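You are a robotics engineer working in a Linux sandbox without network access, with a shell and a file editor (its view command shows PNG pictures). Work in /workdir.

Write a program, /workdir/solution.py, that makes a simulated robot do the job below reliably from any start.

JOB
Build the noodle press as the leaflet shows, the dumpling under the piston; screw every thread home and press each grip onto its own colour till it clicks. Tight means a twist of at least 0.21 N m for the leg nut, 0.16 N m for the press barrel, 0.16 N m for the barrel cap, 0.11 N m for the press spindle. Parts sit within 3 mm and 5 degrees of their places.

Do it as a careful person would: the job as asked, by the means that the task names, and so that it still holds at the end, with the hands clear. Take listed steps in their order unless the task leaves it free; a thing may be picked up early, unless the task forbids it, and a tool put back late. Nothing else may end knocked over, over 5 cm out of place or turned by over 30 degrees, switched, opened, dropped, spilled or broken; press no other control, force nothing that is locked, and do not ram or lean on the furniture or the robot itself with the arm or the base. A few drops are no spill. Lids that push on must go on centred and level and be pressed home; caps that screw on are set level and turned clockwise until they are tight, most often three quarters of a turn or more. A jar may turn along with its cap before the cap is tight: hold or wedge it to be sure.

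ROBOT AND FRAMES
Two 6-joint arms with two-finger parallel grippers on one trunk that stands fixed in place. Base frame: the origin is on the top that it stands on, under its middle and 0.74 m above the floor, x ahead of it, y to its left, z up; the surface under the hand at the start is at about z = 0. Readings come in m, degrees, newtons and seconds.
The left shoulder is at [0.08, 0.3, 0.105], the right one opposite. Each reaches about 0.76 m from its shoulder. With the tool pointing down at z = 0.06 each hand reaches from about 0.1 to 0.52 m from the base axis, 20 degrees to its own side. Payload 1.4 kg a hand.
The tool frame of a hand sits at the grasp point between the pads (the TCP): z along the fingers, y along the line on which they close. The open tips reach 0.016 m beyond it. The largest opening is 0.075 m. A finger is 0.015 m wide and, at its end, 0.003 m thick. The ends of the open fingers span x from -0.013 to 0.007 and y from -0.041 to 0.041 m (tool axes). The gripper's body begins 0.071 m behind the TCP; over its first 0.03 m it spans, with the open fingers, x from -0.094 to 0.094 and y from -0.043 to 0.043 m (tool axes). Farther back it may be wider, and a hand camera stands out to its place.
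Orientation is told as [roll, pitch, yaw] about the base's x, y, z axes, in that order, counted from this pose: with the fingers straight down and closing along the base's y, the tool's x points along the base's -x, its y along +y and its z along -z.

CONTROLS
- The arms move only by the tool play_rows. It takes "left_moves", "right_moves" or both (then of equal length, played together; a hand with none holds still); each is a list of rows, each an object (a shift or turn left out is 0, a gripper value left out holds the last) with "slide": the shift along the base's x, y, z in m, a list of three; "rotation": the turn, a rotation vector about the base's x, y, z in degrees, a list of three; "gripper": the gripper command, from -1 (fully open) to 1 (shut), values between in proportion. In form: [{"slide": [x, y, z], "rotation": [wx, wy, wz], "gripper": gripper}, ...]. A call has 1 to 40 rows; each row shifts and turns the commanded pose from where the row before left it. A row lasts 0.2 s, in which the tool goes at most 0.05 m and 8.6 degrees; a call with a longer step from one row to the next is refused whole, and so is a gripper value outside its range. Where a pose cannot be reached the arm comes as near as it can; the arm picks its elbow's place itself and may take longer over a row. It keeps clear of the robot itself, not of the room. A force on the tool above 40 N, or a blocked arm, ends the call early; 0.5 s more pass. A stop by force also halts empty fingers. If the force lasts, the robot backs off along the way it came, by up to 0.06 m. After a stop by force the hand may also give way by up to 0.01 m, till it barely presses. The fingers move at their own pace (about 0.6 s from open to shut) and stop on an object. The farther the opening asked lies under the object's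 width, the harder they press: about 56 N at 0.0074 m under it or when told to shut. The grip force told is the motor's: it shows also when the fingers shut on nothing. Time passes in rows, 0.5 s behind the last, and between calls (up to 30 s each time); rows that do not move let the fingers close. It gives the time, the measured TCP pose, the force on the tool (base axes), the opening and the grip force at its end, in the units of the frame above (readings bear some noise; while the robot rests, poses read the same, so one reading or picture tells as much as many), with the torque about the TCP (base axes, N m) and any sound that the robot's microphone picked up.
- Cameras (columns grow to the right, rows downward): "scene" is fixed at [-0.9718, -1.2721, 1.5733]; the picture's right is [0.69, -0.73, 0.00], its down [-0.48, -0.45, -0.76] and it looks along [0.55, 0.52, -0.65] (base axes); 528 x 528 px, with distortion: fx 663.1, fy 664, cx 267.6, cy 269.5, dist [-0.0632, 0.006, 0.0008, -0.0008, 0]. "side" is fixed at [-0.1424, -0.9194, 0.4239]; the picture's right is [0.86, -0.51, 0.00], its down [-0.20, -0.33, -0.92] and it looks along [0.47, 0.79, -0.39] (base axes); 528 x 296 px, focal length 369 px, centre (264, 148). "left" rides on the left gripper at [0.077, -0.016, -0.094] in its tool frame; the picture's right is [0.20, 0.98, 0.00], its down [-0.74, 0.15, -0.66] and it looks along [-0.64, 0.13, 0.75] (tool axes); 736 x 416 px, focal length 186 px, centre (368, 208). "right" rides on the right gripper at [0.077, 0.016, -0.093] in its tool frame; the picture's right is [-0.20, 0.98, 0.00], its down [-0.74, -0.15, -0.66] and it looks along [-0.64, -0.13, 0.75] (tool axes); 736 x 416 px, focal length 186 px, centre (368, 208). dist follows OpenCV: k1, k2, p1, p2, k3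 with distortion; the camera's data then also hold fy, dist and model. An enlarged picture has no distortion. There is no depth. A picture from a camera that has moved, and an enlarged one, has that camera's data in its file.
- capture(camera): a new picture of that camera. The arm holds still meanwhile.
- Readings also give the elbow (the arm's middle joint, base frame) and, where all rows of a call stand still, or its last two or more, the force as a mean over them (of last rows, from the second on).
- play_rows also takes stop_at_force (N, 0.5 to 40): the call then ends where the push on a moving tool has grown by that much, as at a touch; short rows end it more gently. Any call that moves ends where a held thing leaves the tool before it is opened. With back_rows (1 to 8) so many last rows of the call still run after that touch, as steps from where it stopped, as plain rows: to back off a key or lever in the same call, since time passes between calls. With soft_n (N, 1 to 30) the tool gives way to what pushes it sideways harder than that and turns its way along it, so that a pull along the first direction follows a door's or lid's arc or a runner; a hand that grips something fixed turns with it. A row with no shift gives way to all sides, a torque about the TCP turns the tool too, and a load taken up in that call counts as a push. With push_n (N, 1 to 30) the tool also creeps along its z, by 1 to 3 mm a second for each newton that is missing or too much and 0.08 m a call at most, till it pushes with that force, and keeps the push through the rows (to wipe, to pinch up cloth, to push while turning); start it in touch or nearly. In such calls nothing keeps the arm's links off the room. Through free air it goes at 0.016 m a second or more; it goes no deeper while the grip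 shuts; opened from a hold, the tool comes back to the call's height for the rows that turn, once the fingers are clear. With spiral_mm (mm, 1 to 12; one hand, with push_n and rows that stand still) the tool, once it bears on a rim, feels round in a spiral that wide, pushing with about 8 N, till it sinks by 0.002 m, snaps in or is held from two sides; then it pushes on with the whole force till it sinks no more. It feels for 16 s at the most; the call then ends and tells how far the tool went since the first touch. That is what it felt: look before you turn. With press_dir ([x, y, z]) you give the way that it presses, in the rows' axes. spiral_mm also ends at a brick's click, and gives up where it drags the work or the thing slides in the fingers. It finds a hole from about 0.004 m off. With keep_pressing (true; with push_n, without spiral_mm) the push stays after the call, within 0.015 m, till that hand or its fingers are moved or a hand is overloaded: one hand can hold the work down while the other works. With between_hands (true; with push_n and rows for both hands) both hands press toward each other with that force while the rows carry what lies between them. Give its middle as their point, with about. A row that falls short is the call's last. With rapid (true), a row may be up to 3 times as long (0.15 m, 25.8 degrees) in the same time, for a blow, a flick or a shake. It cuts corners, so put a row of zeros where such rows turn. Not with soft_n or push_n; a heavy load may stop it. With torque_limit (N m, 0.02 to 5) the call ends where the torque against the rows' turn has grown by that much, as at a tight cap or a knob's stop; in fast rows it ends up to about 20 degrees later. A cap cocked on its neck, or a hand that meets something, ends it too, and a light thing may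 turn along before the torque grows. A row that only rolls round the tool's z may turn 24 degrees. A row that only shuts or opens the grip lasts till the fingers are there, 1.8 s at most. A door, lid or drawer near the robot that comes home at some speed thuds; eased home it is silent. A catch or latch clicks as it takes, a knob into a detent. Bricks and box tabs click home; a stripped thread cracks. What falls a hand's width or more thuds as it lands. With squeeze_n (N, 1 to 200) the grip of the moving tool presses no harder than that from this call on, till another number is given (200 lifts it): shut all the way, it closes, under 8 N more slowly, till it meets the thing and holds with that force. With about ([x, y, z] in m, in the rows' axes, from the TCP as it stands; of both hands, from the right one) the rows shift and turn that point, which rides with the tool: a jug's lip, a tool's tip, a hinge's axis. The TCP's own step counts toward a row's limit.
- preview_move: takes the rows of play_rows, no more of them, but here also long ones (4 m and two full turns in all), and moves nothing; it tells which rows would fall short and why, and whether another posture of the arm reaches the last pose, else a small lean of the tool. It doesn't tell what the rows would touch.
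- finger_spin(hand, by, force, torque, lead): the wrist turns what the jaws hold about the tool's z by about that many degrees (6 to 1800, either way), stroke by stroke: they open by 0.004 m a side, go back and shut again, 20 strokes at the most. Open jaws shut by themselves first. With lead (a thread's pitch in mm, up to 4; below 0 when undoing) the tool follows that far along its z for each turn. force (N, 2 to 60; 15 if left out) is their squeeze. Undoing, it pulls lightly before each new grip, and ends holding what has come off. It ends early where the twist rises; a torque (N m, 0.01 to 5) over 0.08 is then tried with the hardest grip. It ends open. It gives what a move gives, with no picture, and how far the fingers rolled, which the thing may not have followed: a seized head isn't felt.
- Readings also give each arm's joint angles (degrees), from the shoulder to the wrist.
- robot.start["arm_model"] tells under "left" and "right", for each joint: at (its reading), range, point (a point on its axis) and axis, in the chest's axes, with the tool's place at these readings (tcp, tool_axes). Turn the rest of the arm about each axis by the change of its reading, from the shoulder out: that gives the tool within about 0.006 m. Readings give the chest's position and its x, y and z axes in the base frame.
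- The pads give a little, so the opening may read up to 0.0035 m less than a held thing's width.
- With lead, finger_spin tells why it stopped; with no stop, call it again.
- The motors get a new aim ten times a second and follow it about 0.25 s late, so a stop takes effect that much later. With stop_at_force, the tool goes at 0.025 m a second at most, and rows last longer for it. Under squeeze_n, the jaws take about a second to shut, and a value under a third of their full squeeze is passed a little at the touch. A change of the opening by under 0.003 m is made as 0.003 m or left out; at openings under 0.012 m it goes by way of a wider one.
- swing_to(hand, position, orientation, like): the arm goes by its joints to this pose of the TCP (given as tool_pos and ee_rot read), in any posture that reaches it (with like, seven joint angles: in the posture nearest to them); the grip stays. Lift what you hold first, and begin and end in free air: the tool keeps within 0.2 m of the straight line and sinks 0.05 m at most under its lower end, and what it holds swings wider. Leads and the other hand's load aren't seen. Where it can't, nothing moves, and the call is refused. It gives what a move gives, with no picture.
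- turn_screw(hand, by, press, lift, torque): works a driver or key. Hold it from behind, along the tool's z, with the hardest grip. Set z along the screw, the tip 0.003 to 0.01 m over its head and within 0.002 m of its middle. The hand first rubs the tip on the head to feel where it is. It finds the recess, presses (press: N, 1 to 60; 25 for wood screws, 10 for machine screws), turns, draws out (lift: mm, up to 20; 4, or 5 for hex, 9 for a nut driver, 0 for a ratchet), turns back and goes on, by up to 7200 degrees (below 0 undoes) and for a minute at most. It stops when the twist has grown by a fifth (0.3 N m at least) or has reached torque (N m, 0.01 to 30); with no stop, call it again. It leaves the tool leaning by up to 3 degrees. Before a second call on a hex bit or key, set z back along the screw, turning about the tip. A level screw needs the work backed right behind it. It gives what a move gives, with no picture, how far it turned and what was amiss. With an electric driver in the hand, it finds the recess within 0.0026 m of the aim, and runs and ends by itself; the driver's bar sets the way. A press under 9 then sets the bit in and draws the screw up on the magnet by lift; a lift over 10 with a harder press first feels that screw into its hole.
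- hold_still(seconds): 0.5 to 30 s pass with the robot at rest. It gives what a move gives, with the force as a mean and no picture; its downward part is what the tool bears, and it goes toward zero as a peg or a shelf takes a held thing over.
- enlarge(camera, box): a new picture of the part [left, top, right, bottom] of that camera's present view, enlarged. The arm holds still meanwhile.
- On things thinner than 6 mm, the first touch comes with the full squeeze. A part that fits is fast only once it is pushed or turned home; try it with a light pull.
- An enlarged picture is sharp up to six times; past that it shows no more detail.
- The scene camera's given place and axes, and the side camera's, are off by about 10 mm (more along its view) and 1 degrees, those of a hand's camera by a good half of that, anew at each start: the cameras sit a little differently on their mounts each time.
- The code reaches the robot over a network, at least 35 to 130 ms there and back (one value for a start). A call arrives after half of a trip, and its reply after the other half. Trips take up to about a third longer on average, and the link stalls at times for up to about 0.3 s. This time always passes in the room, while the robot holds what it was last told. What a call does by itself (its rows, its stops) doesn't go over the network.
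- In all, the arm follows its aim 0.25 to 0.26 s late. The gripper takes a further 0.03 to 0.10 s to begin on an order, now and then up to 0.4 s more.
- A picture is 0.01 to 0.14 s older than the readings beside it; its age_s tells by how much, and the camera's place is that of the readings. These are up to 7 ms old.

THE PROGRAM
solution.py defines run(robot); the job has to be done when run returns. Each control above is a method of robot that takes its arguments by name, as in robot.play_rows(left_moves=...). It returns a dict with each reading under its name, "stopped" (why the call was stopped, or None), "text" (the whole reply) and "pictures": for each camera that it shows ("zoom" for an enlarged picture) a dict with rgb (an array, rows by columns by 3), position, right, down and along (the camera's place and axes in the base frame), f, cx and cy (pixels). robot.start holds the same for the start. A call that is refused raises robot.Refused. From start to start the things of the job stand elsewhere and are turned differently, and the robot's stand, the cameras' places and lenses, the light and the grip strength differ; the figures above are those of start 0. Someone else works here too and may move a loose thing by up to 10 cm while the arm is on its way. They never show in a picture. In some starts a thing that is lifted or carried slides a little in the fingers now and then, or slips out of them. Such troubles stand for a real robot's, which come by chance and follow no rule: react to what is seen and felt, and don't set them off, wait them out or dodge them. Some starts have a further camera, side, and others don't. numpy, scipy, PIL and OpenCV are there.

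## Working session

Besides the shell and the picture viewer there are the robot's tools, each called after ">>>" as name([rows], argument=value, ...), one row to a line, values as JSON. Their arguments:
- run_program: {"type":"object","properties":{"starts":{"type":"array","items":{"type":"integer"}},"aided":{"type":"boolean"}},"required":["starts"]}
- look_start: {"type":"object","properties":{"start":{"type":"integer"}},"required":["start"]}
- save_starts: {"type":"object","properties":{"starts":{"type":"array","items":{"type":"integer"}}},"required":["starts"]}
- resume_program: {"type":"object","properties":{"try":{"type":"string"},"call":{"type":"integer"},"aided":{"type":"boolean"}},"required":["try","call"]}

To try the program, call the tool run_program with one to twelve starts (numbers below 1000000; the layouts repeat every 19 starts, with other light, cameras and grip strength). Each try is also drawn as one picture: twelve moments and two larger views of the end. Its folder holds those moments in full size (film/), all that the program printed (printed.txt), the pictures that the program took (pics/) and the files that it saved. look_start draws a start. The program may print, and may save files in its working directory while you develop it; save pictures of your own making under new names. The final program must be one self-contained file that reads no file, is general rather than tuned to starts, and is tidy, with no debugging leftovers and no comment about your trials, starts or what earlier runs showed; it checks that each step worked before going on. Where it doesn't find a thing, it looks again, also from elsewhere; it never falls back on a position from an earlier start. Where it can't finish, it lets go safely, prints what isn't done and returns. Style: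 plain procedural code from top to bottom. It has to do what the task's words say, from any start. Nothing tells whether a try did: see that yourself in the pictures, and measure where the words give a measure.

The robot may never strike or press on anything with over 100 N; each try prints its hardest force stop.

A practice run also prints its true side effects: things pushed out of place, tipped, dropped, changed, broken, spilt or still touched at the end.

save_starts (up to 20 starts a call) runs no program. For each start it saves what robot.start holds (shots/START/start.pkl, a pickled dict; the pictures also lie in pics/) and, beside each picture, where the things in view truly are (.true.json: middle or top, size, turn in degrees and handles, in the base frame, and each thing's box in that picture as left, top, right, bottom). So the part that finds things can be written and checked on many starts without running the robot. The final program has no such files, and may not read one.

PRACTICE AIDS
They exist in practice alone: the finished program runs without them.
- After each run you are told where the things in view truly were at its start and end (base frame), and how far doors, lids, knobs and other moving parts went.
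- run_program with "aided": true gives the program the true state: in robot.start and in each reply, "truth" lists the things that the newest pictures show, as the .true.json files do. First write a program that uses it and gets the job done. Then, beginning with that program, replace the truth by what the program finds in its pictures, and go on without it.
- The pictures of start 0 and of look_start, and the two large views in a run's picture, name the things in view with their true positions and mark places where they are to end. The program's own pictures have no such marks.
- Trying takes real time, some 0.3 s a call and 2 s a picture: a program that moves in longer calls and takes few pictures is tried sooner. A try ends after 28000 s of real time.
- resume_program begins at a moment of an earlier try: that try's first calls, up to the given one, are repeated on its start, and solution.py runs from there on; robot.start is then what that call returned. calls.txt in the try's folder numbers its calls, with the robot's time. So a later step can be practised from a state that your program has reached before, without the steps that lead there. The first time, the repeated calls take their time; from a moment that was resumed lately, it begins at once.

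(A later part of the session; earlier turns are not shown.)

```bash
cd /workdir && cat src/p1_arm.py src/p2_shapes.py
```

```text
"""Builds the noodle press of the leaflet with two arms and their hand cameras.

One Kalman filter holds the arms' calibration and the pose of every part. It is fed by
fitting the parts' edges in the hand cameras' pictures. Lengths are in m, angles in radians.
"""

import cv2
import numpy as np
from scipy.spatial import ConvexHull
from scipy.spatial.transform import Rotation

DEG = np.pi / 180
MM = 0.001
UP = np.array([0.0, 0.0, 1.0])
SIDES = ("left", "right")
OTHER = {"left": "right", "right": "left"}
chance = np.random.default_rng(1)


# ---------------------------------------------------------------- poses

def turn(vector):
    return Rotation.from_rotvec(vector).as_matrix()


def turn_vector(axes):
    return Rotation.from_matrix(axes).as_rotvec()


def pose(position=(0, 0, 0), axes=np.eye(3)):
    position = np.asarray(position, float)
    frame = np.zeros(np.broadcast_shapes(position.shape[:-1], axes.shape[:-2]) + (4, 4))
    frame[..., :3, :3], frame[..., :3, 3], frame[..., 3, 3] = axes, position, 1
    return frame


def spin(axis, angle):
    """The turn about the x, y or z axis (0, 1, 2) as a pose."""
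    frame = np.zeros(np.shape(angle) + (4, 4)) + np.eye(4)
    a, b = (axis + 1) % 3, (axis + 2) % 3
    frame[..., a, a] = frame[..., b, b] = np.cos(angle)
    frame[..., b, a], frame[..., a, b] = np.sin(angle), -np.sin(angle)
    return frame


def raised(height):
    return pose(np.multiply.outer(height, UP))


def inverse(frame):
    axes = np.swapaxes(frame[..., :3, :3], -1, -2)
    return pose(-(axes @ frame[..., :3, 3:])[..., 0], axes)


def apply(frame, points):
    points = np.asarray(points, float)
    shift = frame[..., None, :3, 3] if points.ndim > 1 else frame[..., :3, 3]
    return points @ np.swapaxes(frame[..., :3, :3], -1, -2) + shift


def nudge(twist):
    return pose(twist[..., :3], turn(twist[..., 3:]))


def twist_of(frame):
    return np.concatenate([frame[..., :3, 3], turn_vector(frame[..., :3, :3])], axis=-1)


def adjoint(frame):
    """Carries a small motion given in the frame's own axes over to its parent's."""
    result = np.zeros((6, 6))
    result[:3, :3] = result[3:, 3:] = frame[:3, :3]
    result[:3, 3:] = np.cross(frame[:3, 3], frame[:3, :3].T).T
    return result


def between(first, last, shares):
    """Poses on the straight way from one pose to another."""
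    return first @ nudge(np.multiply.outer(shares, twist_of(inverse(first) @ last)))


def length(vectors):
    return np.linalg.norm(vectors, axis=-1)


def lean(frame):
    return np.arccos(np.clip(frame[..., 2, 2], -1, 1))


def heading(frame):
    return np.arctan2(frame[..., 1, 0], frame[..., 0, 0])


# ---------------------------------------------------------------- the arms as they are drawn

ROOT = {"left": np.array([0.06, 0.3, 0.105]), "right": np.array([0.06, -0.3, 0.105])}
LINKS = np.array([[0, 0, 0], [0.02, 0, 0], [0, 0, 0.264], [0.245, 0, 0.06], [0, 0, -0.074], [0, 0, 0]])
LINK_MASS = np.array([0, 1.4, 0.95, 0.4, 0.35, 0.6])
LINK_MIDDLE = np.array([[0, 0, 0], [0, 0, 0.132], [0.13, 0, 0.05], [0, 0, -0.06], [0, 0, -0.01], [0, 0, -0.07]])
JOINT_AXIS = (2, 1, 1, 1, 0, 2)
JOINT_LOW = np.array([-140, -86, -86, -176, -86, -116]) * DEG
JOINT_HIGH = np.array([140, 116, 83, -3, 86, 116]) * DEG
DOWNWARD = spin(1, np.pi)
WRIST_TO_TOOL = pose([-0.044, 0, -0.1663]) @ DOWNWARD
WIDEST = 0.075


def chain(joints):
    """The six links' frames and the tool's, seen from the arm's root."""
    frames = [np.eye(4)]
    for index in range(6):
        frames.append(frames[-1] @ pose(LINKS[index]) @ spin(JOINT_AXIS[index], joints[..., index]))
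    return np.stack(frames[1:] + [frames[-1] @ WRIST_TO_TOOL], axis=-3)


def solve_chain(tool):
    """The joint angles for tool poses seen from the arm's root; NaN where they are too far."""
    wrist = tool @ inverse(WRIST_TO_TOOL)
    swing = np.arctan2(wrist[..., 1, 3], wrist[..., 0, 3])
    local = spin(2, -swing) @ wrist
    pitch = np.arctan2(local[..., 0, 2], local[..., 2, 2])
    tilt = -np.arcsin(np.clip(local[..., 1, 2], -1, 1))
    roll = np.arctan2(local[..., 1, 0], local[..., 1, 1])
    out = local[..., 0, 3] - LINKS[1, 0] - LINKS[4, 2] * np.sin(pitch)
    up = local[..., 2, 3] - LINKS[4, 2] * np.cos(pitch)
    upper, fore, span = LINKS[2, 2], length(LINKS[3]), np.hypot(out, up)
    span = np.where((span > 0.08) & (span < upper + fore - 0.004), span, np.nan)
    shoulder = np.arctan2(out, up) - np.arccos((upper**2 + span**2 - fore**2) / (2 * upper * span))
    elbow = np.arccos((span**2 - upper**2 - fore**2) / (2 * upper * fore)) - np.arctan2(LINKS[3, 0], LINKS[3, 2])
    return np.stack([swing, shoulder, elbow, pitch - shoulder - elbow, tilt, roll], axis=-1)


def joint_room(joints):
    """How far the nearest joint is from its stop; below zero for what can't be reached."""
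    return np.nan_to_num(np.minimum(joints - JOINT_LOW, JOINT_HIGH - joints).min(axis=-1), nan=-9.0)


def gravity_torques(joints):
    frames = chain(joints)[..., :6, :, :]
    middles = (frames[..., :3, :3] @ LINK_MIDDLE[..., None])[..., 0] + frames[..., :3, 3]
    torques = []
    for index, axis in enumerate(JOINT_AXIS):
        lever = LINK_MASS[index:] @ (middles[..., index:, :] - frames[..., index, None, :3, 3])
        torques.append((np.cross(lever, -9.81 * UP) * frames[..., index, :3, axis]).sum(axis=-1))
    return np.stack(torques, axis=-1)


def camera_mount(side):
    mirror = 1 if side == "left" else -1
    right, along = np.array([0.2028 * mirror, 0.9792, 0]), np.array([-0.6428, 0.1332 * mirror, 0.7544])
    axes = Rotation.from_matrix(np.c_[right, np.cross(along, right), along]).as_matrix()
    return pose([0.0775, -0.016 * mirror, -0.093], axes)


# ---------------------------------------------------------------- shapes, drawn in mm

def edge(points):
    """Samples along a line of points: rows of a place and the step to the next one."""
    points = np.asarray(points, float) * MM
    return np.c_[(points[1:] + points[:-1]) / 2, np.diff(points, axis=0)]


def line(first, last):
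    return edge(np.linspace(first, last, 2 + int(3 * length(np.subtract(last, first)) ** 0.5)))


def arc(radius, height, at=(0, 0), span=(0, 360)):
    count = 2 + int(5 * (radius * (span[1] - span[0]) * DEG) ** 0.5)
    angles = np.linspace(*span, count) * DEG
    radius = radius / np.cos((angles[1] - angles[0]) / 2)
    return edge(np.c_[at[0] + radius * np.cos(angles), at[1] + radius * np.sin(angles), np.full(count, height)])


def oblong(half_x, half_y, height, at=(0, 0)):
    return [(at[0] + a * half_x, at[1] + b * half_y, height) for a, b in ((1, 1), (-1, 1), (-1, -1), (1, -1))]


def ring_of(corners):
    return [line(a, b) for a, b in zip(corners, corners[1:] + corners[:1])]


def turned(profile, rims=(), walls=(), at=(0, 0)):
    """A round piece from its (radius, height) profile; its rims and the walls above some show as edges."""
    skins = [np.array([*at, *a, *b]) * MM for a, b in zip(profile, profile[1:])]
    angles = np.arange(0, 360, 22.5) * DEG
    hull = [(at[0] + r * np.cos(a), at[1] + r * np.sin(a), z) for r, z in profile for a in angles]
    return {"skins": skins, "walls": [skins[index] for index in walls], "hulls": [np.array(hull) * MM],
            "edges": [arc(*profile[index], at) for index in rims]}


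def solid(corners):
    return {"solids": [np.array(corners) * MM], "hulls": [np.array(corners) * MM]}


def block(half_x, half_y, bottom, top, at=(0, 0), shown=""):
    low, high = oblong(half_x, half_y, bottom, at), oblong(half_x, half_y, top, at)
    edges = {"top": ring_of(high), "bottom": ring_of(low), "sides": [line(a, b) for a, b in zip(low, high)]}
    return solid(low + high) | {"edges": [one for word in shown.split() for one in edges[word]]}


def three_times(*pieces):
    """The pieces, drawn along x, once for each leg of the press."""
    copies = []
    for frame in spin(2, LEG_ANGLES):
        for piece in pieces:
            copy = {key: [apply(frame, one) for one in piece.get(key, [])] for key in ("solids", "hulls")}
            copy["edges"] = [np.c_[apply(frame, one[:, :3]), apply(frame, one[:, 3:])] for one in piece.get("edges", [])]
            copy["skins"] = [np.r_[frame[:2, :2] @ one[:2], one[2:]] for one in piece.get("skins", [])]
            copies.append(copy)
    return copies


def faces_of(corners):
    return np.unique(ConvexHull(corners).equations.round(6), axis=0)


def shape(colour, repeats, *pieces):
    """A part of that colour which looks the same so many times in a turn about its z; 0 if it is round."""
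    model = {key: [one for piece in pieces for one in piece.get(key, [])]
             for key in ("edges", "walls", "skins", "solids", "hulls")}
    corners = np.unique(np.vstack(model["hulls"]).round(5), axis=0)
    middle = (corners.min(axis=0) + corners.max(axis=0)) / 2
    return model | {"colour": colour, "repeats": repeats, "corners": corners, "middle": middle,
                    "radius": length(corners - middle).max(), "skins": np.reshape(model["skins"], (-1, 6)),
                    "solids": [faces_of(one) for one in model["solids"]]}


def grip_shape(colour):
    return shape(colour, 0, turned([(4, 20), (4, 0), (10.2, 0), (10.2, 26), (8.3, 28), (0, 28)], (1, 2, 3, 4), (2,)))


LEG_ANGLES = np.array([90, 210, 330]) * DEG
RACK_SLOTS = (79, 29, -21, -81)
PIN_X = {"red": -42, "green": 42}
SHAPES = {
    "base": shape(
        "dark", 3,
        turned([(100, 0), (100, 12), (98.5, 14), (47, 14), (46, 17.5), (42.5, 17.5), (42, 14), (0, 14)], (0, 2, 5)),
        *three_times(block(11.4, 11.4, 14, 36, (80, 0), "top sides"), {"edges": ring_of(oblong(7.3, 7.3, 36, (80, 0)))})),
    "dish": shape("pale", 0, turned([(0, 0), (38, 0), (55.7, 28), (36, 2), (0, 2)], (1, 2), (1,))),
    "leg": shape(
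        "pale", 4, block(7, 7, 0, 70.4, shown="top sides"), turned([(4, 70.4), (4, 95), (3, 96), (0, 96)], (2,), (0,))),
    "plate": shape(
        "red", 3,
        turned([(20.7, 0), (35, 0), (35, 10), (31, 10), (31, 17), (27.6, 17), (27.6, 5), (20.7, 5), (20.7, 0)], (4, 5)),
        *three_times(
            block(23.5, 13, 0, 10, (56.5, 0)), turned([(13, 0), (13, 10), (4.75, 10), (4.75, 0), (13, 0)], (2,), at=(80, 0)),
            {"edges": [one for z in (0, 10) for one in (
                arc(13, z, (80, 0), (-90, 90)), arc(35, z, span=(25, 95)),
                line((36, 13, z), (80, 13, z)), line((36, -13, z), (80, -13, z)))]})),
    "nut": shape("brass", 0, turned([(4, 0), (13.6, 0), (13.6, 14), (4, 14), (4, 0)], (1, 2, 3), (1,))),
    "die": shape("pale", 0, turned([(0, 0), (27, 0), (27, 15), (24.5, 15), (24.5, 3), (0, 3)], (1, 2, 3), (1,))),
    "barrel": shape("brass", 0, turned(
        [(31.5, 0), (35.7, 0), (35.7, 15), (27.5, 22), (27.5, 78), (24.7, 78), (24.7, 15), (31.5, 15), (31.5, 0)],
        (1, 2, 4, 5), (1, 3))),
    "dumpling": shape(
        "pale", 0, turned([(0, 0), (16.4, 0), (21, 8), (21, 28), (16.4, 36), (0, 36)], (1, 2, 3, 4), (1, 2, 3))),
    "piston": shape(
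        "pale", 0, turned([(0, 0), (24, 0), (24, 10), (8, 10), (8, 29), (7, 30), (0, 30)], (1, 2, 5), (1, 3))),
    "cap": shape("brass", 0, turned(
        [(28, 0), (31, 0), (31, 13), (15.6, 13), (15.6, 27), (6.2, 27), (6.2, 10), (28, 10), (28, 0)], (1, 2, 4, 5), (1, 3))),
    "spindle": shape(
        "pale", 1, block(52, 8, 54, 60.5, shown="top bottom"), turned([(0, 0), (6, 0), (6, 54)], (), (1,)),
        *[turned([(7.2, 60.5), (7.2, 62), (3.7, 62), (3.7, 79), (0, 79)], (1, 3), (2,), (x, 0)) for x in PIN_X.values()]),
    "red grip": grip_shape("red"),
    "green grip": grip_shape("green"),
    "rack": shape(
        "brown", 2, block(30, 105, 0, 6, shown="top"), *[block(15.5, 15.5, 6, 28, (0, y), "top") for y in RACK_SLOTS]),
    "leaflet": shape(
        "pale", 1, solid([(x, y, z) for y in (-213, 213) for x, z in ((0, 0), (157, 266), (190, 0))]),
        {"edges": ring_of([(0, -213, 3), (0, 213, 3), (157, 213, 266), (157, -213, 266)])}),
    "pole": shape("dark", 0, turned([(47, 0), (47, 100), (30, 110), (30, 380), (90, 420), (90, 600)])),
}
FINGER = faces_of(np.array(
    [(x, y, z) for x, z, thick in ((7.5, 16, 3), (-7, 16, 3), (-62, -40, 18), (-62, -60, 24), (7.5, -60, 24))
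     for y in (0, thick)]) * MM)


def finger_balls():
    """Balls (x, y, z, radius) that fill the finger on the tool's +y side when the hand is shut."""
    balls = []
    for z, radius in ((14, 2), (9, 2.3), (3, 3), (-5, 4), (-15, 5.5), (-28, 8), (-44, 11)):
        back = z - 21 + 1.3 * radius
        balls += [(x, radius, z, radius) for x in np.linspace(7 - radius, back, 3 + int((7 - back) / (3 * radius)))]
    return np.array(balls + [(x, 12, -58, 13) for x in (-4, -30, -56, -82)]) * MM


FINGER_BALLS = finger_balls()
PALM_BALLS = np.array([(x, y, -75, 16) for x in (-82, -57, -32, -7) for y in (-29, 0, 29)]
                      + [(-44, 0, z, 36) for z in (-105, -135, -165)] + [(-78, 0, -98, 20)]) * MM
CAMERA_BALLS = np.array([(10, 0, -118, 16), (45, 0, -115, 16), (85, -16, -108, 20), (85, 16, -108, 20)]) * MM
ARM_BALLS = {
    0: np.array([(0, 0, -60, 55), (10, 0, 0, 55)]) * MM,
    1: np.array([(0, 0, z, 42) for z in (70, 120, 170, 220, 264)]) * MM,
    2: np.array([(20, 0, 50, 42)] + [(x, 0, 60, 36) for x in (70, 115, 160, 205, 245)]) * MM,
    3: np.array([(0, 0, -40, 42), (20, 0, -74, 42), (-20, 0, -74, 42)]) * MM,
}


def hand_balls(gap):
    finger = FINGER_BALLS + [0, gap / 2, 0, 0]
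    return np.vstack([finger, finger * [1, -1, 1, 1], PALM_BALLS, CAMERA_BALLS])


def moved_balls(frames, balls):
    centres = apply(frames, balls[:, :3])
    return np.concatenate([centres, np.broadcast_to(balls[:, 3:], centres.shape[:-1] + (1,))], axis=-1)


def distance_to(model, points):
    """From points in a part's frame to its surface."""
    nearest = np.full(len(points), 9.0)
    for faces in model["solids"]:
        nearest = np.minimum(nearest, (points @ faces[:, :3].T + faces[:, 3]).max(axis=1))
    for x, y, r0, z0, r1, z1 in model["skins"]:
        r, z = np.hypot(points[:, 0] - x, points[:, 1] - y) - r0, points[:, 2] - z0
        share = np.clip((r * (r1 - r0) + z * (z1 - z0)) / ((r1 - r0) ** 2 + (z1 - z0) ** 2), 0, 1)
        nearest = np.minimum(nearest, np.hypot(r - share * (r1 - r0), z - share * (z1 - z0)))
    return nearest


def behind_solid(faces, eye, rays, ends, swell=-0.2 * MM):
    slopes = rays @ faces[:, :3].T + 1e-12
    crossings = (swell - faces[:, 3] - faces[:, :3] @ eye) / slopes
    entry = np.where(slopes < 0, crossings, 0).max(axis=1)
    return entry < np.minimum(np.where(slopes > 0, crossings, 9).min(axis=1), ends)


def behind_part(model, eye, points):
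    """Which points a part hides from the eye, all in the part's frame."""
    rays = points - eye
    ends = 1 - 1.2 * MM / length(rays)
    hidden = np.zeros(len(points), bool)
    for faces in model["solids"]:
        hidden |= behind_solid(faces, eye, rays, ends)
    with np.errstate(all="ignore"):
        for x, y, r0, z0, r1, z1 in model["skins"]:
            start = eye - [x, y, 0]
            if z0 == z1:
                share = (z0 - start[2]) / rays[:, 2]
                r = length(start[:2] + share[:, None] * rays[:, :2])
                hidden |= (share > 0) & (share < ends) & (r >= min(r0, r1)) & (r < max(r0, r1) - 0.2 * MM)
                continue
            slope = (r1 - r0) / (z1 - z0)
            r = r0 - 0.2 * MM + slope * (start[2] - z0)
            a = rays[:, 0] ** 2 + rays[:, 1] ** 2 - (slope * rays[:, 2]) ** 2
            b = rays[:, :2] @ start[:2] - r * slope * rays[:, 2]
            root = np.sqrt(b * b - a * (start[:2] @ start[:2] - r * r))
            for share in ((-b - root) / a, (-b + root) / a):
                z = start[2] + share * rays[:, 2]
                hidden |= (share > 0) & (share < ends) & (z > min(z0, z1)) & (z < max(z0, z1))
    return hidden


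def behind_balls(balls, eye, points):
    rays, offsets = points - eye, balls[:, :3] - eye
    along = rays @ offsets.T / length(rays)[:, None]
    across = length(offsets) ** 2 - along**2
    return ((along > 0) & (along < length(rays)[:, None]) & (across < balls[:, 3] ** 2)).any(axis=1)


def outline(model, eye):
    """The edge samples of a part as seen from the eye, and the number of the edge that each lies on."""
    edges = list(model["edges"])
    for x, y, r0, z0, r1, z1 in model["walls"]:
        cosine = (r0 + (r1 - r0) / (z1 - z0) * (eye[2] - z0)) / np.hypot(eye[0] - x, eye[1] - y)
        if abs(cosine) < 0.999:
            for angle in np.arctan2(eye[1] - y, eye[0] - x) + np.arccos(cosine) * np.array([-1, 1]):
                ends = [np.array([x + r * np.cos(angle), y + r * np.sin(angle), z]) / MM for r, z in ((r0, z0), (r1, z1))]
                edges.append(line(*ends))
    return np.vstack(edges), np.repeat(np.arange(len(edges)), [len(one) for one in edges])
```

```bash
cd /workdir && cat src/p3_belief.py src/p4_sight.py
```

```text
# ---------------------------------------------------------------- what is believed

SLOTS = 36
DRIFT = np.array([0.45 * MM] * 3 + [0.1 * DEG] * 3)
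FIXED = np.full(6, 1e-6)
belief = {"value": {}, "parent": {}, "slot": {}, "cover": np.zeros((6 * SLOTS, 6 * SLOTS))}
parts = {}
arms = {side: {} for side in SIDES}


def spread(sideways, upward, tilt, yaw):
    """Standard deviations of a pose along and about its own axes, given in mm and degrees."""
    return np.array([sideways * MM, sideways * MM, upward * MM, tilt * DEG, tilt * DEG, yaw * DEG])


def slot(name):
    first = 6 * belief["slot"].setdefault(name, len(belief["slot"]))
    return slice(first, first + 6)


def believe(name, value, deviations, parent=None):
    """Sets a pose, or six numbers, afresh."""
    belief["value"][name], belief["parent"][name] = value, parent
    cover, own = belief["cover"], slot(name)
    cover[own, :] = cover[:, own] = 0
    cover[own, own] = np.diag(np.square(deviations))


def doubt(name, deviations, axes=np.eye(3)):
    """Allows for a part having moved by about so much along and about axes given in its own frame."""
    turning = adjoint(pose(axes=axes))
    belief["cover"][slot(name), slot(name)] += turning @ np.diag(np.square(deviations)) @ turning.T


def doubt_arm(side):
    """Forgets an arm's calibration, but for its joints' offsets as a first guess."""
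    unknown = {
        "root": (pose(ROOT[side]), spread(8, 6, 0.6, 1)),
        "offsets": (belief["value"].get(side + " offsets", np.zeros(6)) * [0, 0, 0, 1, 1, 0], np.array([1, 1, 1.5, 3, 3, 3]) * DEG),
        "sag": (np.array([0, 0.05, 0.05, 0.4, 0.4, 0]) * DEG, np.array([0, 0.06, 0.08, 0.3, 0.3, 0.3]) * DEG),
        "play": (np.zeros(6), np.array([0.05, 0.1, 0.1, 0.1, 0.1, 0.1]) * DEG),
        "drift": (np.eye(4), DRIFT),
        "camera": (camera_mount(side), spread(4, 4, 0.5, 0.5)),
    }
    for key, (value, deviations) in unknown.items():
        believe(f"{side} {key}", value, deviations, side if key == "camera" else None)


def note_joints(side, joints):
    """The part of the arm's error that no model explains is renewed as the arm moves."""
    arm, own = arms[side], slot(side + " drift")
    step = joints - arm.get("joints", joints)
    kept = np.exp(-length(step) / 0.7)
    belief["value"][side + " drift"] = nudge(kept * twist_of(belief["value"][side + " drift"]))
    belief["cover"][own, :] *= kept
    belief["cover"][:, own] *= kept
    doubt(side + " drift", DRIFT * np.sqrt(1 - kept**2))
    arm["joints"], arm["slack"] = joints, np.clip(arm.get("slack", 0) + step / (0.15 * DEG), -1, 1)


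def error_terms(side, joints):
    torques = gravity_torques(joints)
    loaded = np.where([0, 1, 1, 1, 1, 0], np.tanh(torques / 0.05), arms[side]["slack"])
    return {"offsets": np.ones(6), "sag": torques, "play": loaded}


def joint_errors(side, joints):
    return sum(belief["value"][f"{side} {key}"] * term for key, term in error_terms(side, joints).items())


def true_chain(side, joints):
    """Where the links and the tool truly are when the joints read so."""
    frames = belief["value"][side + " root"] @ chain(joints + joint_errors(side, joints))
    frames[..., 6, :, :] = frames[..., 6, :, :] @ belief["value"][side + " drift"]
    return frames


def joints_for(side, tool):
    """The joint readings at which the tool is truly at these poses."""
    value = belief["value"]
    joints = solve_chain(inverse(value[side + " root"]) @ tool @ inverse(value[side + " drift"]))
    return joints - joint_errors(side, joints - joint_errors(side, joints))


def where(name):
    """The pose of a part, a camera or (by its side) a tool in the world, whose z is 0 on the table."""
    if name is None:
        return np.eye(4)
    if name in SIDES:
        return true_chain(name, arms[name]["joints"])[6]
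    return where(belief["parent"][name]) @ belief["value"][name]


def sensitivity(name):
    """How that pose moves in the world with each number of the belief."""
    result = np.zeros((6, 6 * SLOTS))
    if name in SIDES:
        joints = arms[name]["joints"]
        frames = true_chain(name, joints)
        axes = np.array([adjoint(frame)[:, 3 + axis] for frame, axis in zip(frames, JOINT_AXIS)]).T
        for key, term in error_terms(name, joints).items():
            result[:, slot(f"{name} {key}")] = axes * term
        result[:, slot(name + " root")] = adjoint(belief["value"][name + " root"])
        result[:, slot(name + " drift")] = adjoint(frames[6])
    elif name is not None:
        result = sensitivity(belief["parent"][name])
        result[:, slot(name)] = adjoint(where(name))
    return result


def relative_sensitivity(name, reference):
    return adjoint(inverse(where(name))) @ (sensitivity(name) - sensitivity(reference))


def deviations_of(name, reference=None):
    rows = relative_sensitivity(name, reference)
    return np.sqrt(np.abs(np.diag(rows @ belief["cover"] @ rows.T)))


def absorb(rows, root, found, left_over):
    """Takes in that a pose, whose spread was root @ root.T, is at root @ found with a spread left over."""
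    gain = np.linalg.solve(root, rows @ belief["cover"]).T
    belief["cover"] -= gain @ (np.eye(len(found)) - left_over) @ gain.T
    change = gain @ found
    for name, value in belief["value"].items():
        belief["value"][name] = value + change[slot(name)] if value.ndim == 1 else value @ nudge(change[slot(name)])


def constrain(name, reference, wanted, deviations):
    """Takes in that a part is at about this pose in the frame of the reference."""
    rows = relative_sensitivity(name, reference)
    root = np.linalg.cholesky(rows @ belief["cover"] @ rows.T + np.diag(np.square(deviations)))
    miss = twist_of(inverse(where(name)) @ where(reference) @ wanted)
    absorb(rows, root, np.linalg.solve(root, miss), np.zeros((6, 6)))


def attach(name, parent):
    """From now on the part moves with this parent."""
    change = np.eye(6 * SLOTS)
    change[slot(name)] = relative_sensitivity(name, parent)
    belief["value"][name], belief["parent"][name] = inverse(where(parent)) @ where(name), parent
    belief["cover"] = change @ belief["cover"] @ change.T


def kind_of(name):
    return name.rstrip(" 123")


def add_part(name, frame, deviations, parent=None):
    parts[name] = SHAPES[kind_of(name)]
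    believe(name, frame, deviations, parent)


def middle_of(name):
    return apply(where(name), parts[name]["middle"])


def arm_balls(side, joints, gap, links=(0, 1, 2, 3)):
    frames = true_chain(side, joints)
    balls = [moved_balls(frames[..., 6, :, :], hand_balls(gap))]
    return np.concatenate(balls + [moved_balls(frames[..., link, :, :], ARM_BALLS[link]) for link in links], axis=-2)


# ---------------------------------------------------------------- fitting parts to pictures

EDGE_WAYS = 8


def hues(rgb):
    """For each pixel: how much redder than green, greener than blue and how bright it is."""
    red, green, blue = np.moveaxis(np.log(cv2.GaussianBlur(rgb, (0, 0), 0.8).astype(np.float32) + 6), -1, 0)
    return np.dstack([red - green, green - blue, (red + green + blue) / 3])


def colour_masks(rgb, table):
    warm, yellow, bright = np.moveaxis(hues(rgb) - table, -1, 0)
    red, green = (warm > 0.35) & (yellow < 0.08), warm < -0.3
    brown = (warm > 0.3) & (yellow < 1.3 * warm) & ~red
    brass = (yellow > 0.4) & ~brown & ~green
    strong = red | green | brown | brass
    dark = (bright < -0.7) & (yellow < 0) & ~strong
    return {"red": red, "green": green, "brown": brown, "brass": brass, "dark": dark, "warm": red | brown | brass,
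            "pale": ((yellow < -0.08) | dark | (bright > 0.3)) & ~strong}


def prepare(side, shot):
    """A picture with its colours and, for each direction, the distance from every pixel to an edge that runs so."""
    image = cv2.GaussianBlur(np.log(shot["rgb"].astype(np.float32) + 25), (0, 0), 0.8)
    dx, dy = (cv2.Sobel(image, cv2.CV_32F, *order, scale=1 / 8) for order in ((1, 0), (0, 1)))
    xx, xy, yy = ((a * b).mean(axis=2) for a, b in ((dx, dx), (dx, dy), (dy, dy)))
    strength, angle = np.sqrt(xx + yy), 0.5 * np.arctan2(2 * xy, xx - yy)
    faint = max(0.012, 2.5 * np.median(strength))
    gradient = [(1000 * strength * f(angle)).astype(np.int16) for f in (np.cos, np.sin)]
    edges = cv2.Canny(*gradient, 1000 * faint, 1500 * faint, L2gradient=True) > 0
    distances = []
    for way in np.arange(EDGE_WAYS) * np.pi / EDGE_WAYS:
        runs_so = edges & (np.cos(2 * (angle - way)) > 0.7)
        distances.append(cv2.distanceTransform((~runs_so).astype(np.uint8), cv2.DIST_L2, 3))
    return {"side": side, "rgb": shot["rgb"], "image": image, "faint": faint, "distances": np.array(distances),
            "f": shot["f"], "centre": np.array([shot["cx"], shot["cy"]]) - 0.5, "size": np.array(image.shape[1::-1]),
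            "masks": colour_masks(shot["rgb"], arms[side]["table"])}


def pixels_of(picture, seen):
    """Where points given in the camera's frame show."""
    return picture["f"] * seen[..., :2] / np.maximum(seen[..., 2:], 1e-3) + picture["centre"]


def inside(picture, pixels, border=3):
    return ((pixels > border) & (pixels < picture["size"] - 1 - border)).all(axis=-1)


def hidden_by_robot(side, eye, points):
    hidden = np.zeros(len(points), bool)
    for arm in SIDES:
        balls = arm_balls(arm, arms[arm]["joints"], arms[arm]["gap"])[2 * len(FINGER_BALLS):]
        hidden |= behind_balls(balls[length(balls[:, :3] - eye) > balls[:, 3] + 0.03], eye, points)
        for mirror in (1, -1):
            into = pose([0, -arms[arm]["gap"] / 2, 0]) @ np.diag([1, mirror, 1, 1]) @ inverse(where(arm))
            start = apply(into, eye)
            hidden |= behind_solid(FINGER, start, apply(into, points) - start, 0.995, 1.0 * MM)
    return hidden


def hidden_by_parts(eye, points, skip=()):
    hidden = np.zeros(len(points), bool)
    for name, model in parts.items():
        frame = where(name)
        ball = np.r_[apply(frame, model["middle"]), model["radius"]]
        behind = behind_balls(ball[None], eye, eye + 9 * (points - eye)) & ~hidden
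        if name not in skip and behind.any():
            hidden[behind] = behind_part(model, apply(inverse(frame), eye), apply(inverse(frame), points[behind]))
    return hidden


def visible_edges(name, picture):
    frame, camera = where(name), where(picture["side"] + " camera")
    samples, numbers = outline(parts[name], apply(inverse(frame), camera[:3, 3]))
    points = apply(frame, samples[:, :3])
    shown = inside(picture, pixels_of(picture, apply(inverse(camera), points)))
    if shown.any():
        shown[shown] = ~(hidden_by_robot(picture["side"], camera[:3, 3], points[shown])
                         | hidden_by_parts(camera[:3, 3], points[shown]))
    return samples[shown], np.unique(numbers[shown], return_inverse=True)[1]


def project_edges(picture, frame, samples):
    """The samples' pixels, normals, spacing, pixels a metre, and how they move along the normals with the pose."""
    seen, steps = apply(frame, samples[:, :3]), samples[:, 3:] @ frame[:3, :3].T
    slants, scale = seen[:, :2] / seen[:, 2:], picture["f"] / seen[:, 2]
    steps = (steps[:, :2] - slants * steps[:, 2:]) * scale[:, None]
    spacing = length(steps) + 1e-9
    normals = np.c_[-steps[:, 1], steps[:, 0]] / spacing[:, None]
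    pushes = (np.c_[normals, -(normals * slants).sum(axis=1)] * scale[:, None]) @ frame[:3, :3]
    return pixels_of(picture, seen), normals, spacing, scale, np.c_[pushes, np.cross(samples[:, :3], pushes)]


def spots_of(picture, pixels):
    spots = np.clip(np.round(pixels).astype(int), 0, picture["size"] - 1)
    return spots[..., 1], spots[..., 0]


def colour_distances(picture, colour):
    """How far each pixel lies off that colour; pale things mirror the room, so any colour may be theirs."""
    if colour == "pale":
        return np.zeros(picture["size"][::-1], np.float32)
    mask = picture["masks"][{"green": "green", "dark": "pale"}.get(colour, "warm")]
    return np.maximum(cv2.distanceTransform((~mask).astype(np.uint8), cv2.DIST_L2, 3) - 2, 0)


def edge_distances(picture, pixels, normals, off_colour):
    ways = np.round(np.arctan2(normals[:, 1], normals[:, 0]) * EDGE_WAYS / np.pi).astype(int) % EDGE_WAYS
    spots = spots_of(picture, pixels)
    return np.where(inside(picture, pixels, 0), picture["distances"][(ways, *spots)] + off_colour[spots], 99)


def nearest_edges(picture, pixels, normals, width):
    """The offset along each normal to the likeliest edge, and that edge's strength."""
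    offsets = np.arange(-int(2.5 * width) - 3, int(2.5 * width) + 4)
    profiles = 0
    for aside in (-1.2, 0, 1.2):
        spots = (pixels + aside * normals[:, ::-1] * [1, -1])[:, None] + offsets[:, None] * normals[:, None]
        profiles = profiles + cv2.remap(picture["image"], spots.astype(np.float32), None, cv2.INTER_LINEAR,
                                        borderMode=cv2.BORDER_REPLICATE) / 3
    slopes = np.sqrt((((profiles[:, 2:] - profiles[:, :-2]) / 2) ** 2).mean(axis=2))
    before, peak, after = slopes[:, :-2], slopes[:, 1:-1], slopes[:, 2:]
    real = (peak >= before) & (peak > after) & (peak > 0.7 * picture["faint"])
    scores = real * np.minimum(peak, 0.08) ** 0.7 * np.exp(-0.5 * (offsets[2:-2] / width) ** 2)
    best = np.arange(len(pixels)), scores.argmax(axis=1)
    shift = 0.5 * (before - after)[best] / np.minimum((before - 2 * peak + after)[best], -1e-9)
    return offsets[2:-2][best[1]] + np.clip(shift, -0.5, 0.5), (peak * real)[best]


def search_edges(picture, frame, samples, root, off_colour):
    """The pose, as a multiple of its spread, that lays most samples on edges."""
    samples = samples[::1 + len(samples) // 160]
    _, normals, spacing, scale, moves = project_edges(picture, frame, samples)
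    weights = np.minimum(spacing, 6) / np.minimum(spacing, 6).sum()
    finest = max(1.0, 0.15 * MM * scale.mean())
    best, width = np.zeros(6), 1.5 * np.eye(6)
    for _ in range(12):
        reach = np.sqrt(weights @ length(moves @ root @ width) ** 2)
        if reach < finest:
            break
        tries = best + np.vstack([np.zeros(6), chance.normal(size=(500, 6))]) @ width.T
        pixels = pixels_of(picture, apply(frame @ nudge(tries @ root.T), samples[:, :3]))
        near = max(finest, reach / 6)
        scores = 1 / (1 + (edge_distances(picture, pixels, normals, off_colour) / near) ** 2) @ weights
        scores -= 0.5 * (off_colour[spots_of(picture, pixels)] > near) @ weights + 0.004 * length(tries) ** 2
        elite = tries[np.argsort(-scores)[:20]]
        best = elite[0]
        width = np.linalg.cholesky(0.7 * np.cov(elite.T) + 0.08 * width @ width.T)
    return best


def fit(name, picture):
    """Fits a part's edges to the picture within its present doubt; None where too little of it shows."""
    camera = picture["side"] + " camera"
    samples, numbers = visible_edges(name, picture)
    if len(samples) < 20:
        return None
    frame, rows = inverse(where(camera)) @ where(name), relative_sensitivity(name, camera)
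    if np.minimum(project_edges(picture, frame, samples)[2], 6).sum() < 50:
        return None
    blur = 0.05 * MM + 0.1 * length(frame[:3, 3]) / picture["f"]
    floor = np.repeat([blur, blur / parts[name]["radius"]], 3)
    root = np.linalg.cholesky(rows @ belief["cover"] @ rows.T + np.diag(floor**2))
    off_colour = colour_distances(picture, parts[name]["colour"])
    found = np.r_[search_edges(picture, frame, samples, root, off_colour), np.zeros(numbers.max() + 1)]
    for width in (3.0, 2.2, 1.7, 1.3, 1.3):
        pixels, normals, spacing, scale, moves = project_edges(picture, frame @ nudge(root @ found[:6]), samples)
        near = max(1.0, 0.17 * MM * scale.mean())
        offsets, strengths = nearest_edges(picture, pixels, normals, width * near)
        strengths *= off_colour[spots_of(picture, pixels + offsets[:, None] * normals)] < near
        biases = np.eye(numbers.max() + 1)[numbers] * (0.15 * MM * scale + 0.1)[:, None]
        misses = offsets - biases @ found[6:]
        shown = np.minimum(spacing, 6) * inside(picture, pixels)
        weights = shown / 6 * np.minimum(strengths / 0.05, 1) / (1 + (misses / (0.5 * width * near)) ** 2) ** 2
        design = np.c_[moves @ root, biases]
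        weighted = design.T * weights / (0.6 * near) ** 2
        cover = np.linalg.inv(weighted @ design + np.eye(len(found)))
        found = cover @ weighted @ (misses + design @ found)
    match = shown @ ((strengths > picture["faint"]) & (np.abs(offsets) < 1.2 * near)) / (shown.sum() + 1e-9)
    return {"match": match, "surprise": length(found[:6]), "extent": shown.sum(), "change": root @ found[:6],
            "update": (rows, root, found[:6], cover[:6, :6])}


def best_fit(name, picture, tries=3):
    return max(filter(None, (fit(name, picture) for _ in range(tries))), key=lambda result: result["match"], default=None)


def fit_loosely(name, picture, deviations):
    """A fit that allows for the part having shifted; its "loosened" tells the doubt that it needs."""
    before = belief["cover"].copy()
    doubt(name, deviations, where(name)[:3, :3].T)
    result = best_fit(name, picture, 2)
    loosened, belief["cover"] = belief["cover"], before
    return result and result | {"loosened": loosened}


def track(name, picture):
    """Corrects the belief by one part in one picture and tells how well it matched; None if it doesn't show."""
    unsure = deviations_of(name, picture["side"] + " camera")[:3].max() > 2 * MM
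    result = best_fit(name, picture, 4 if unsure else 1)
    if result is None:
        return None
    if (result["match"] < 0.6 or result["surprise"] > 4.5) and result["extent"] > 150:
        loose = fit_loosely(name, picture, spread(3, 0.3, 0.3, 1.5) if belief["parent"][name] is None else spread(2, 2, 2, 2))
        needed = result["match"] + (0.15 if result["surprise"] < 4.5 else -0.03)
        if loose and loose["match"] > max(needed, 0.5):
            result, belief["cover"] = loose, loose["loosened"]
    if result["match"] > (0.4 if result["extent"] > 200 else 0.6) and result["surprise"] < 5.5:
        absorb(*result["update"])
    return result["match"]


def track_all(picture, first=()):
    """Tracks the named parts, then the others from the largest in the picture down."""
    eye = where(picture["side"] + " camera")[:3, 3]
    others = [name for name in parts if parts[name]["edges"] and name not in first]
    others.sort(key=lambda name: (name in ("leaflet", "rack"), length(middle_of(name) - eye) / parts[name]["radius"]))
    return {name: track(name, picture) for name in [*first, *others]}
```

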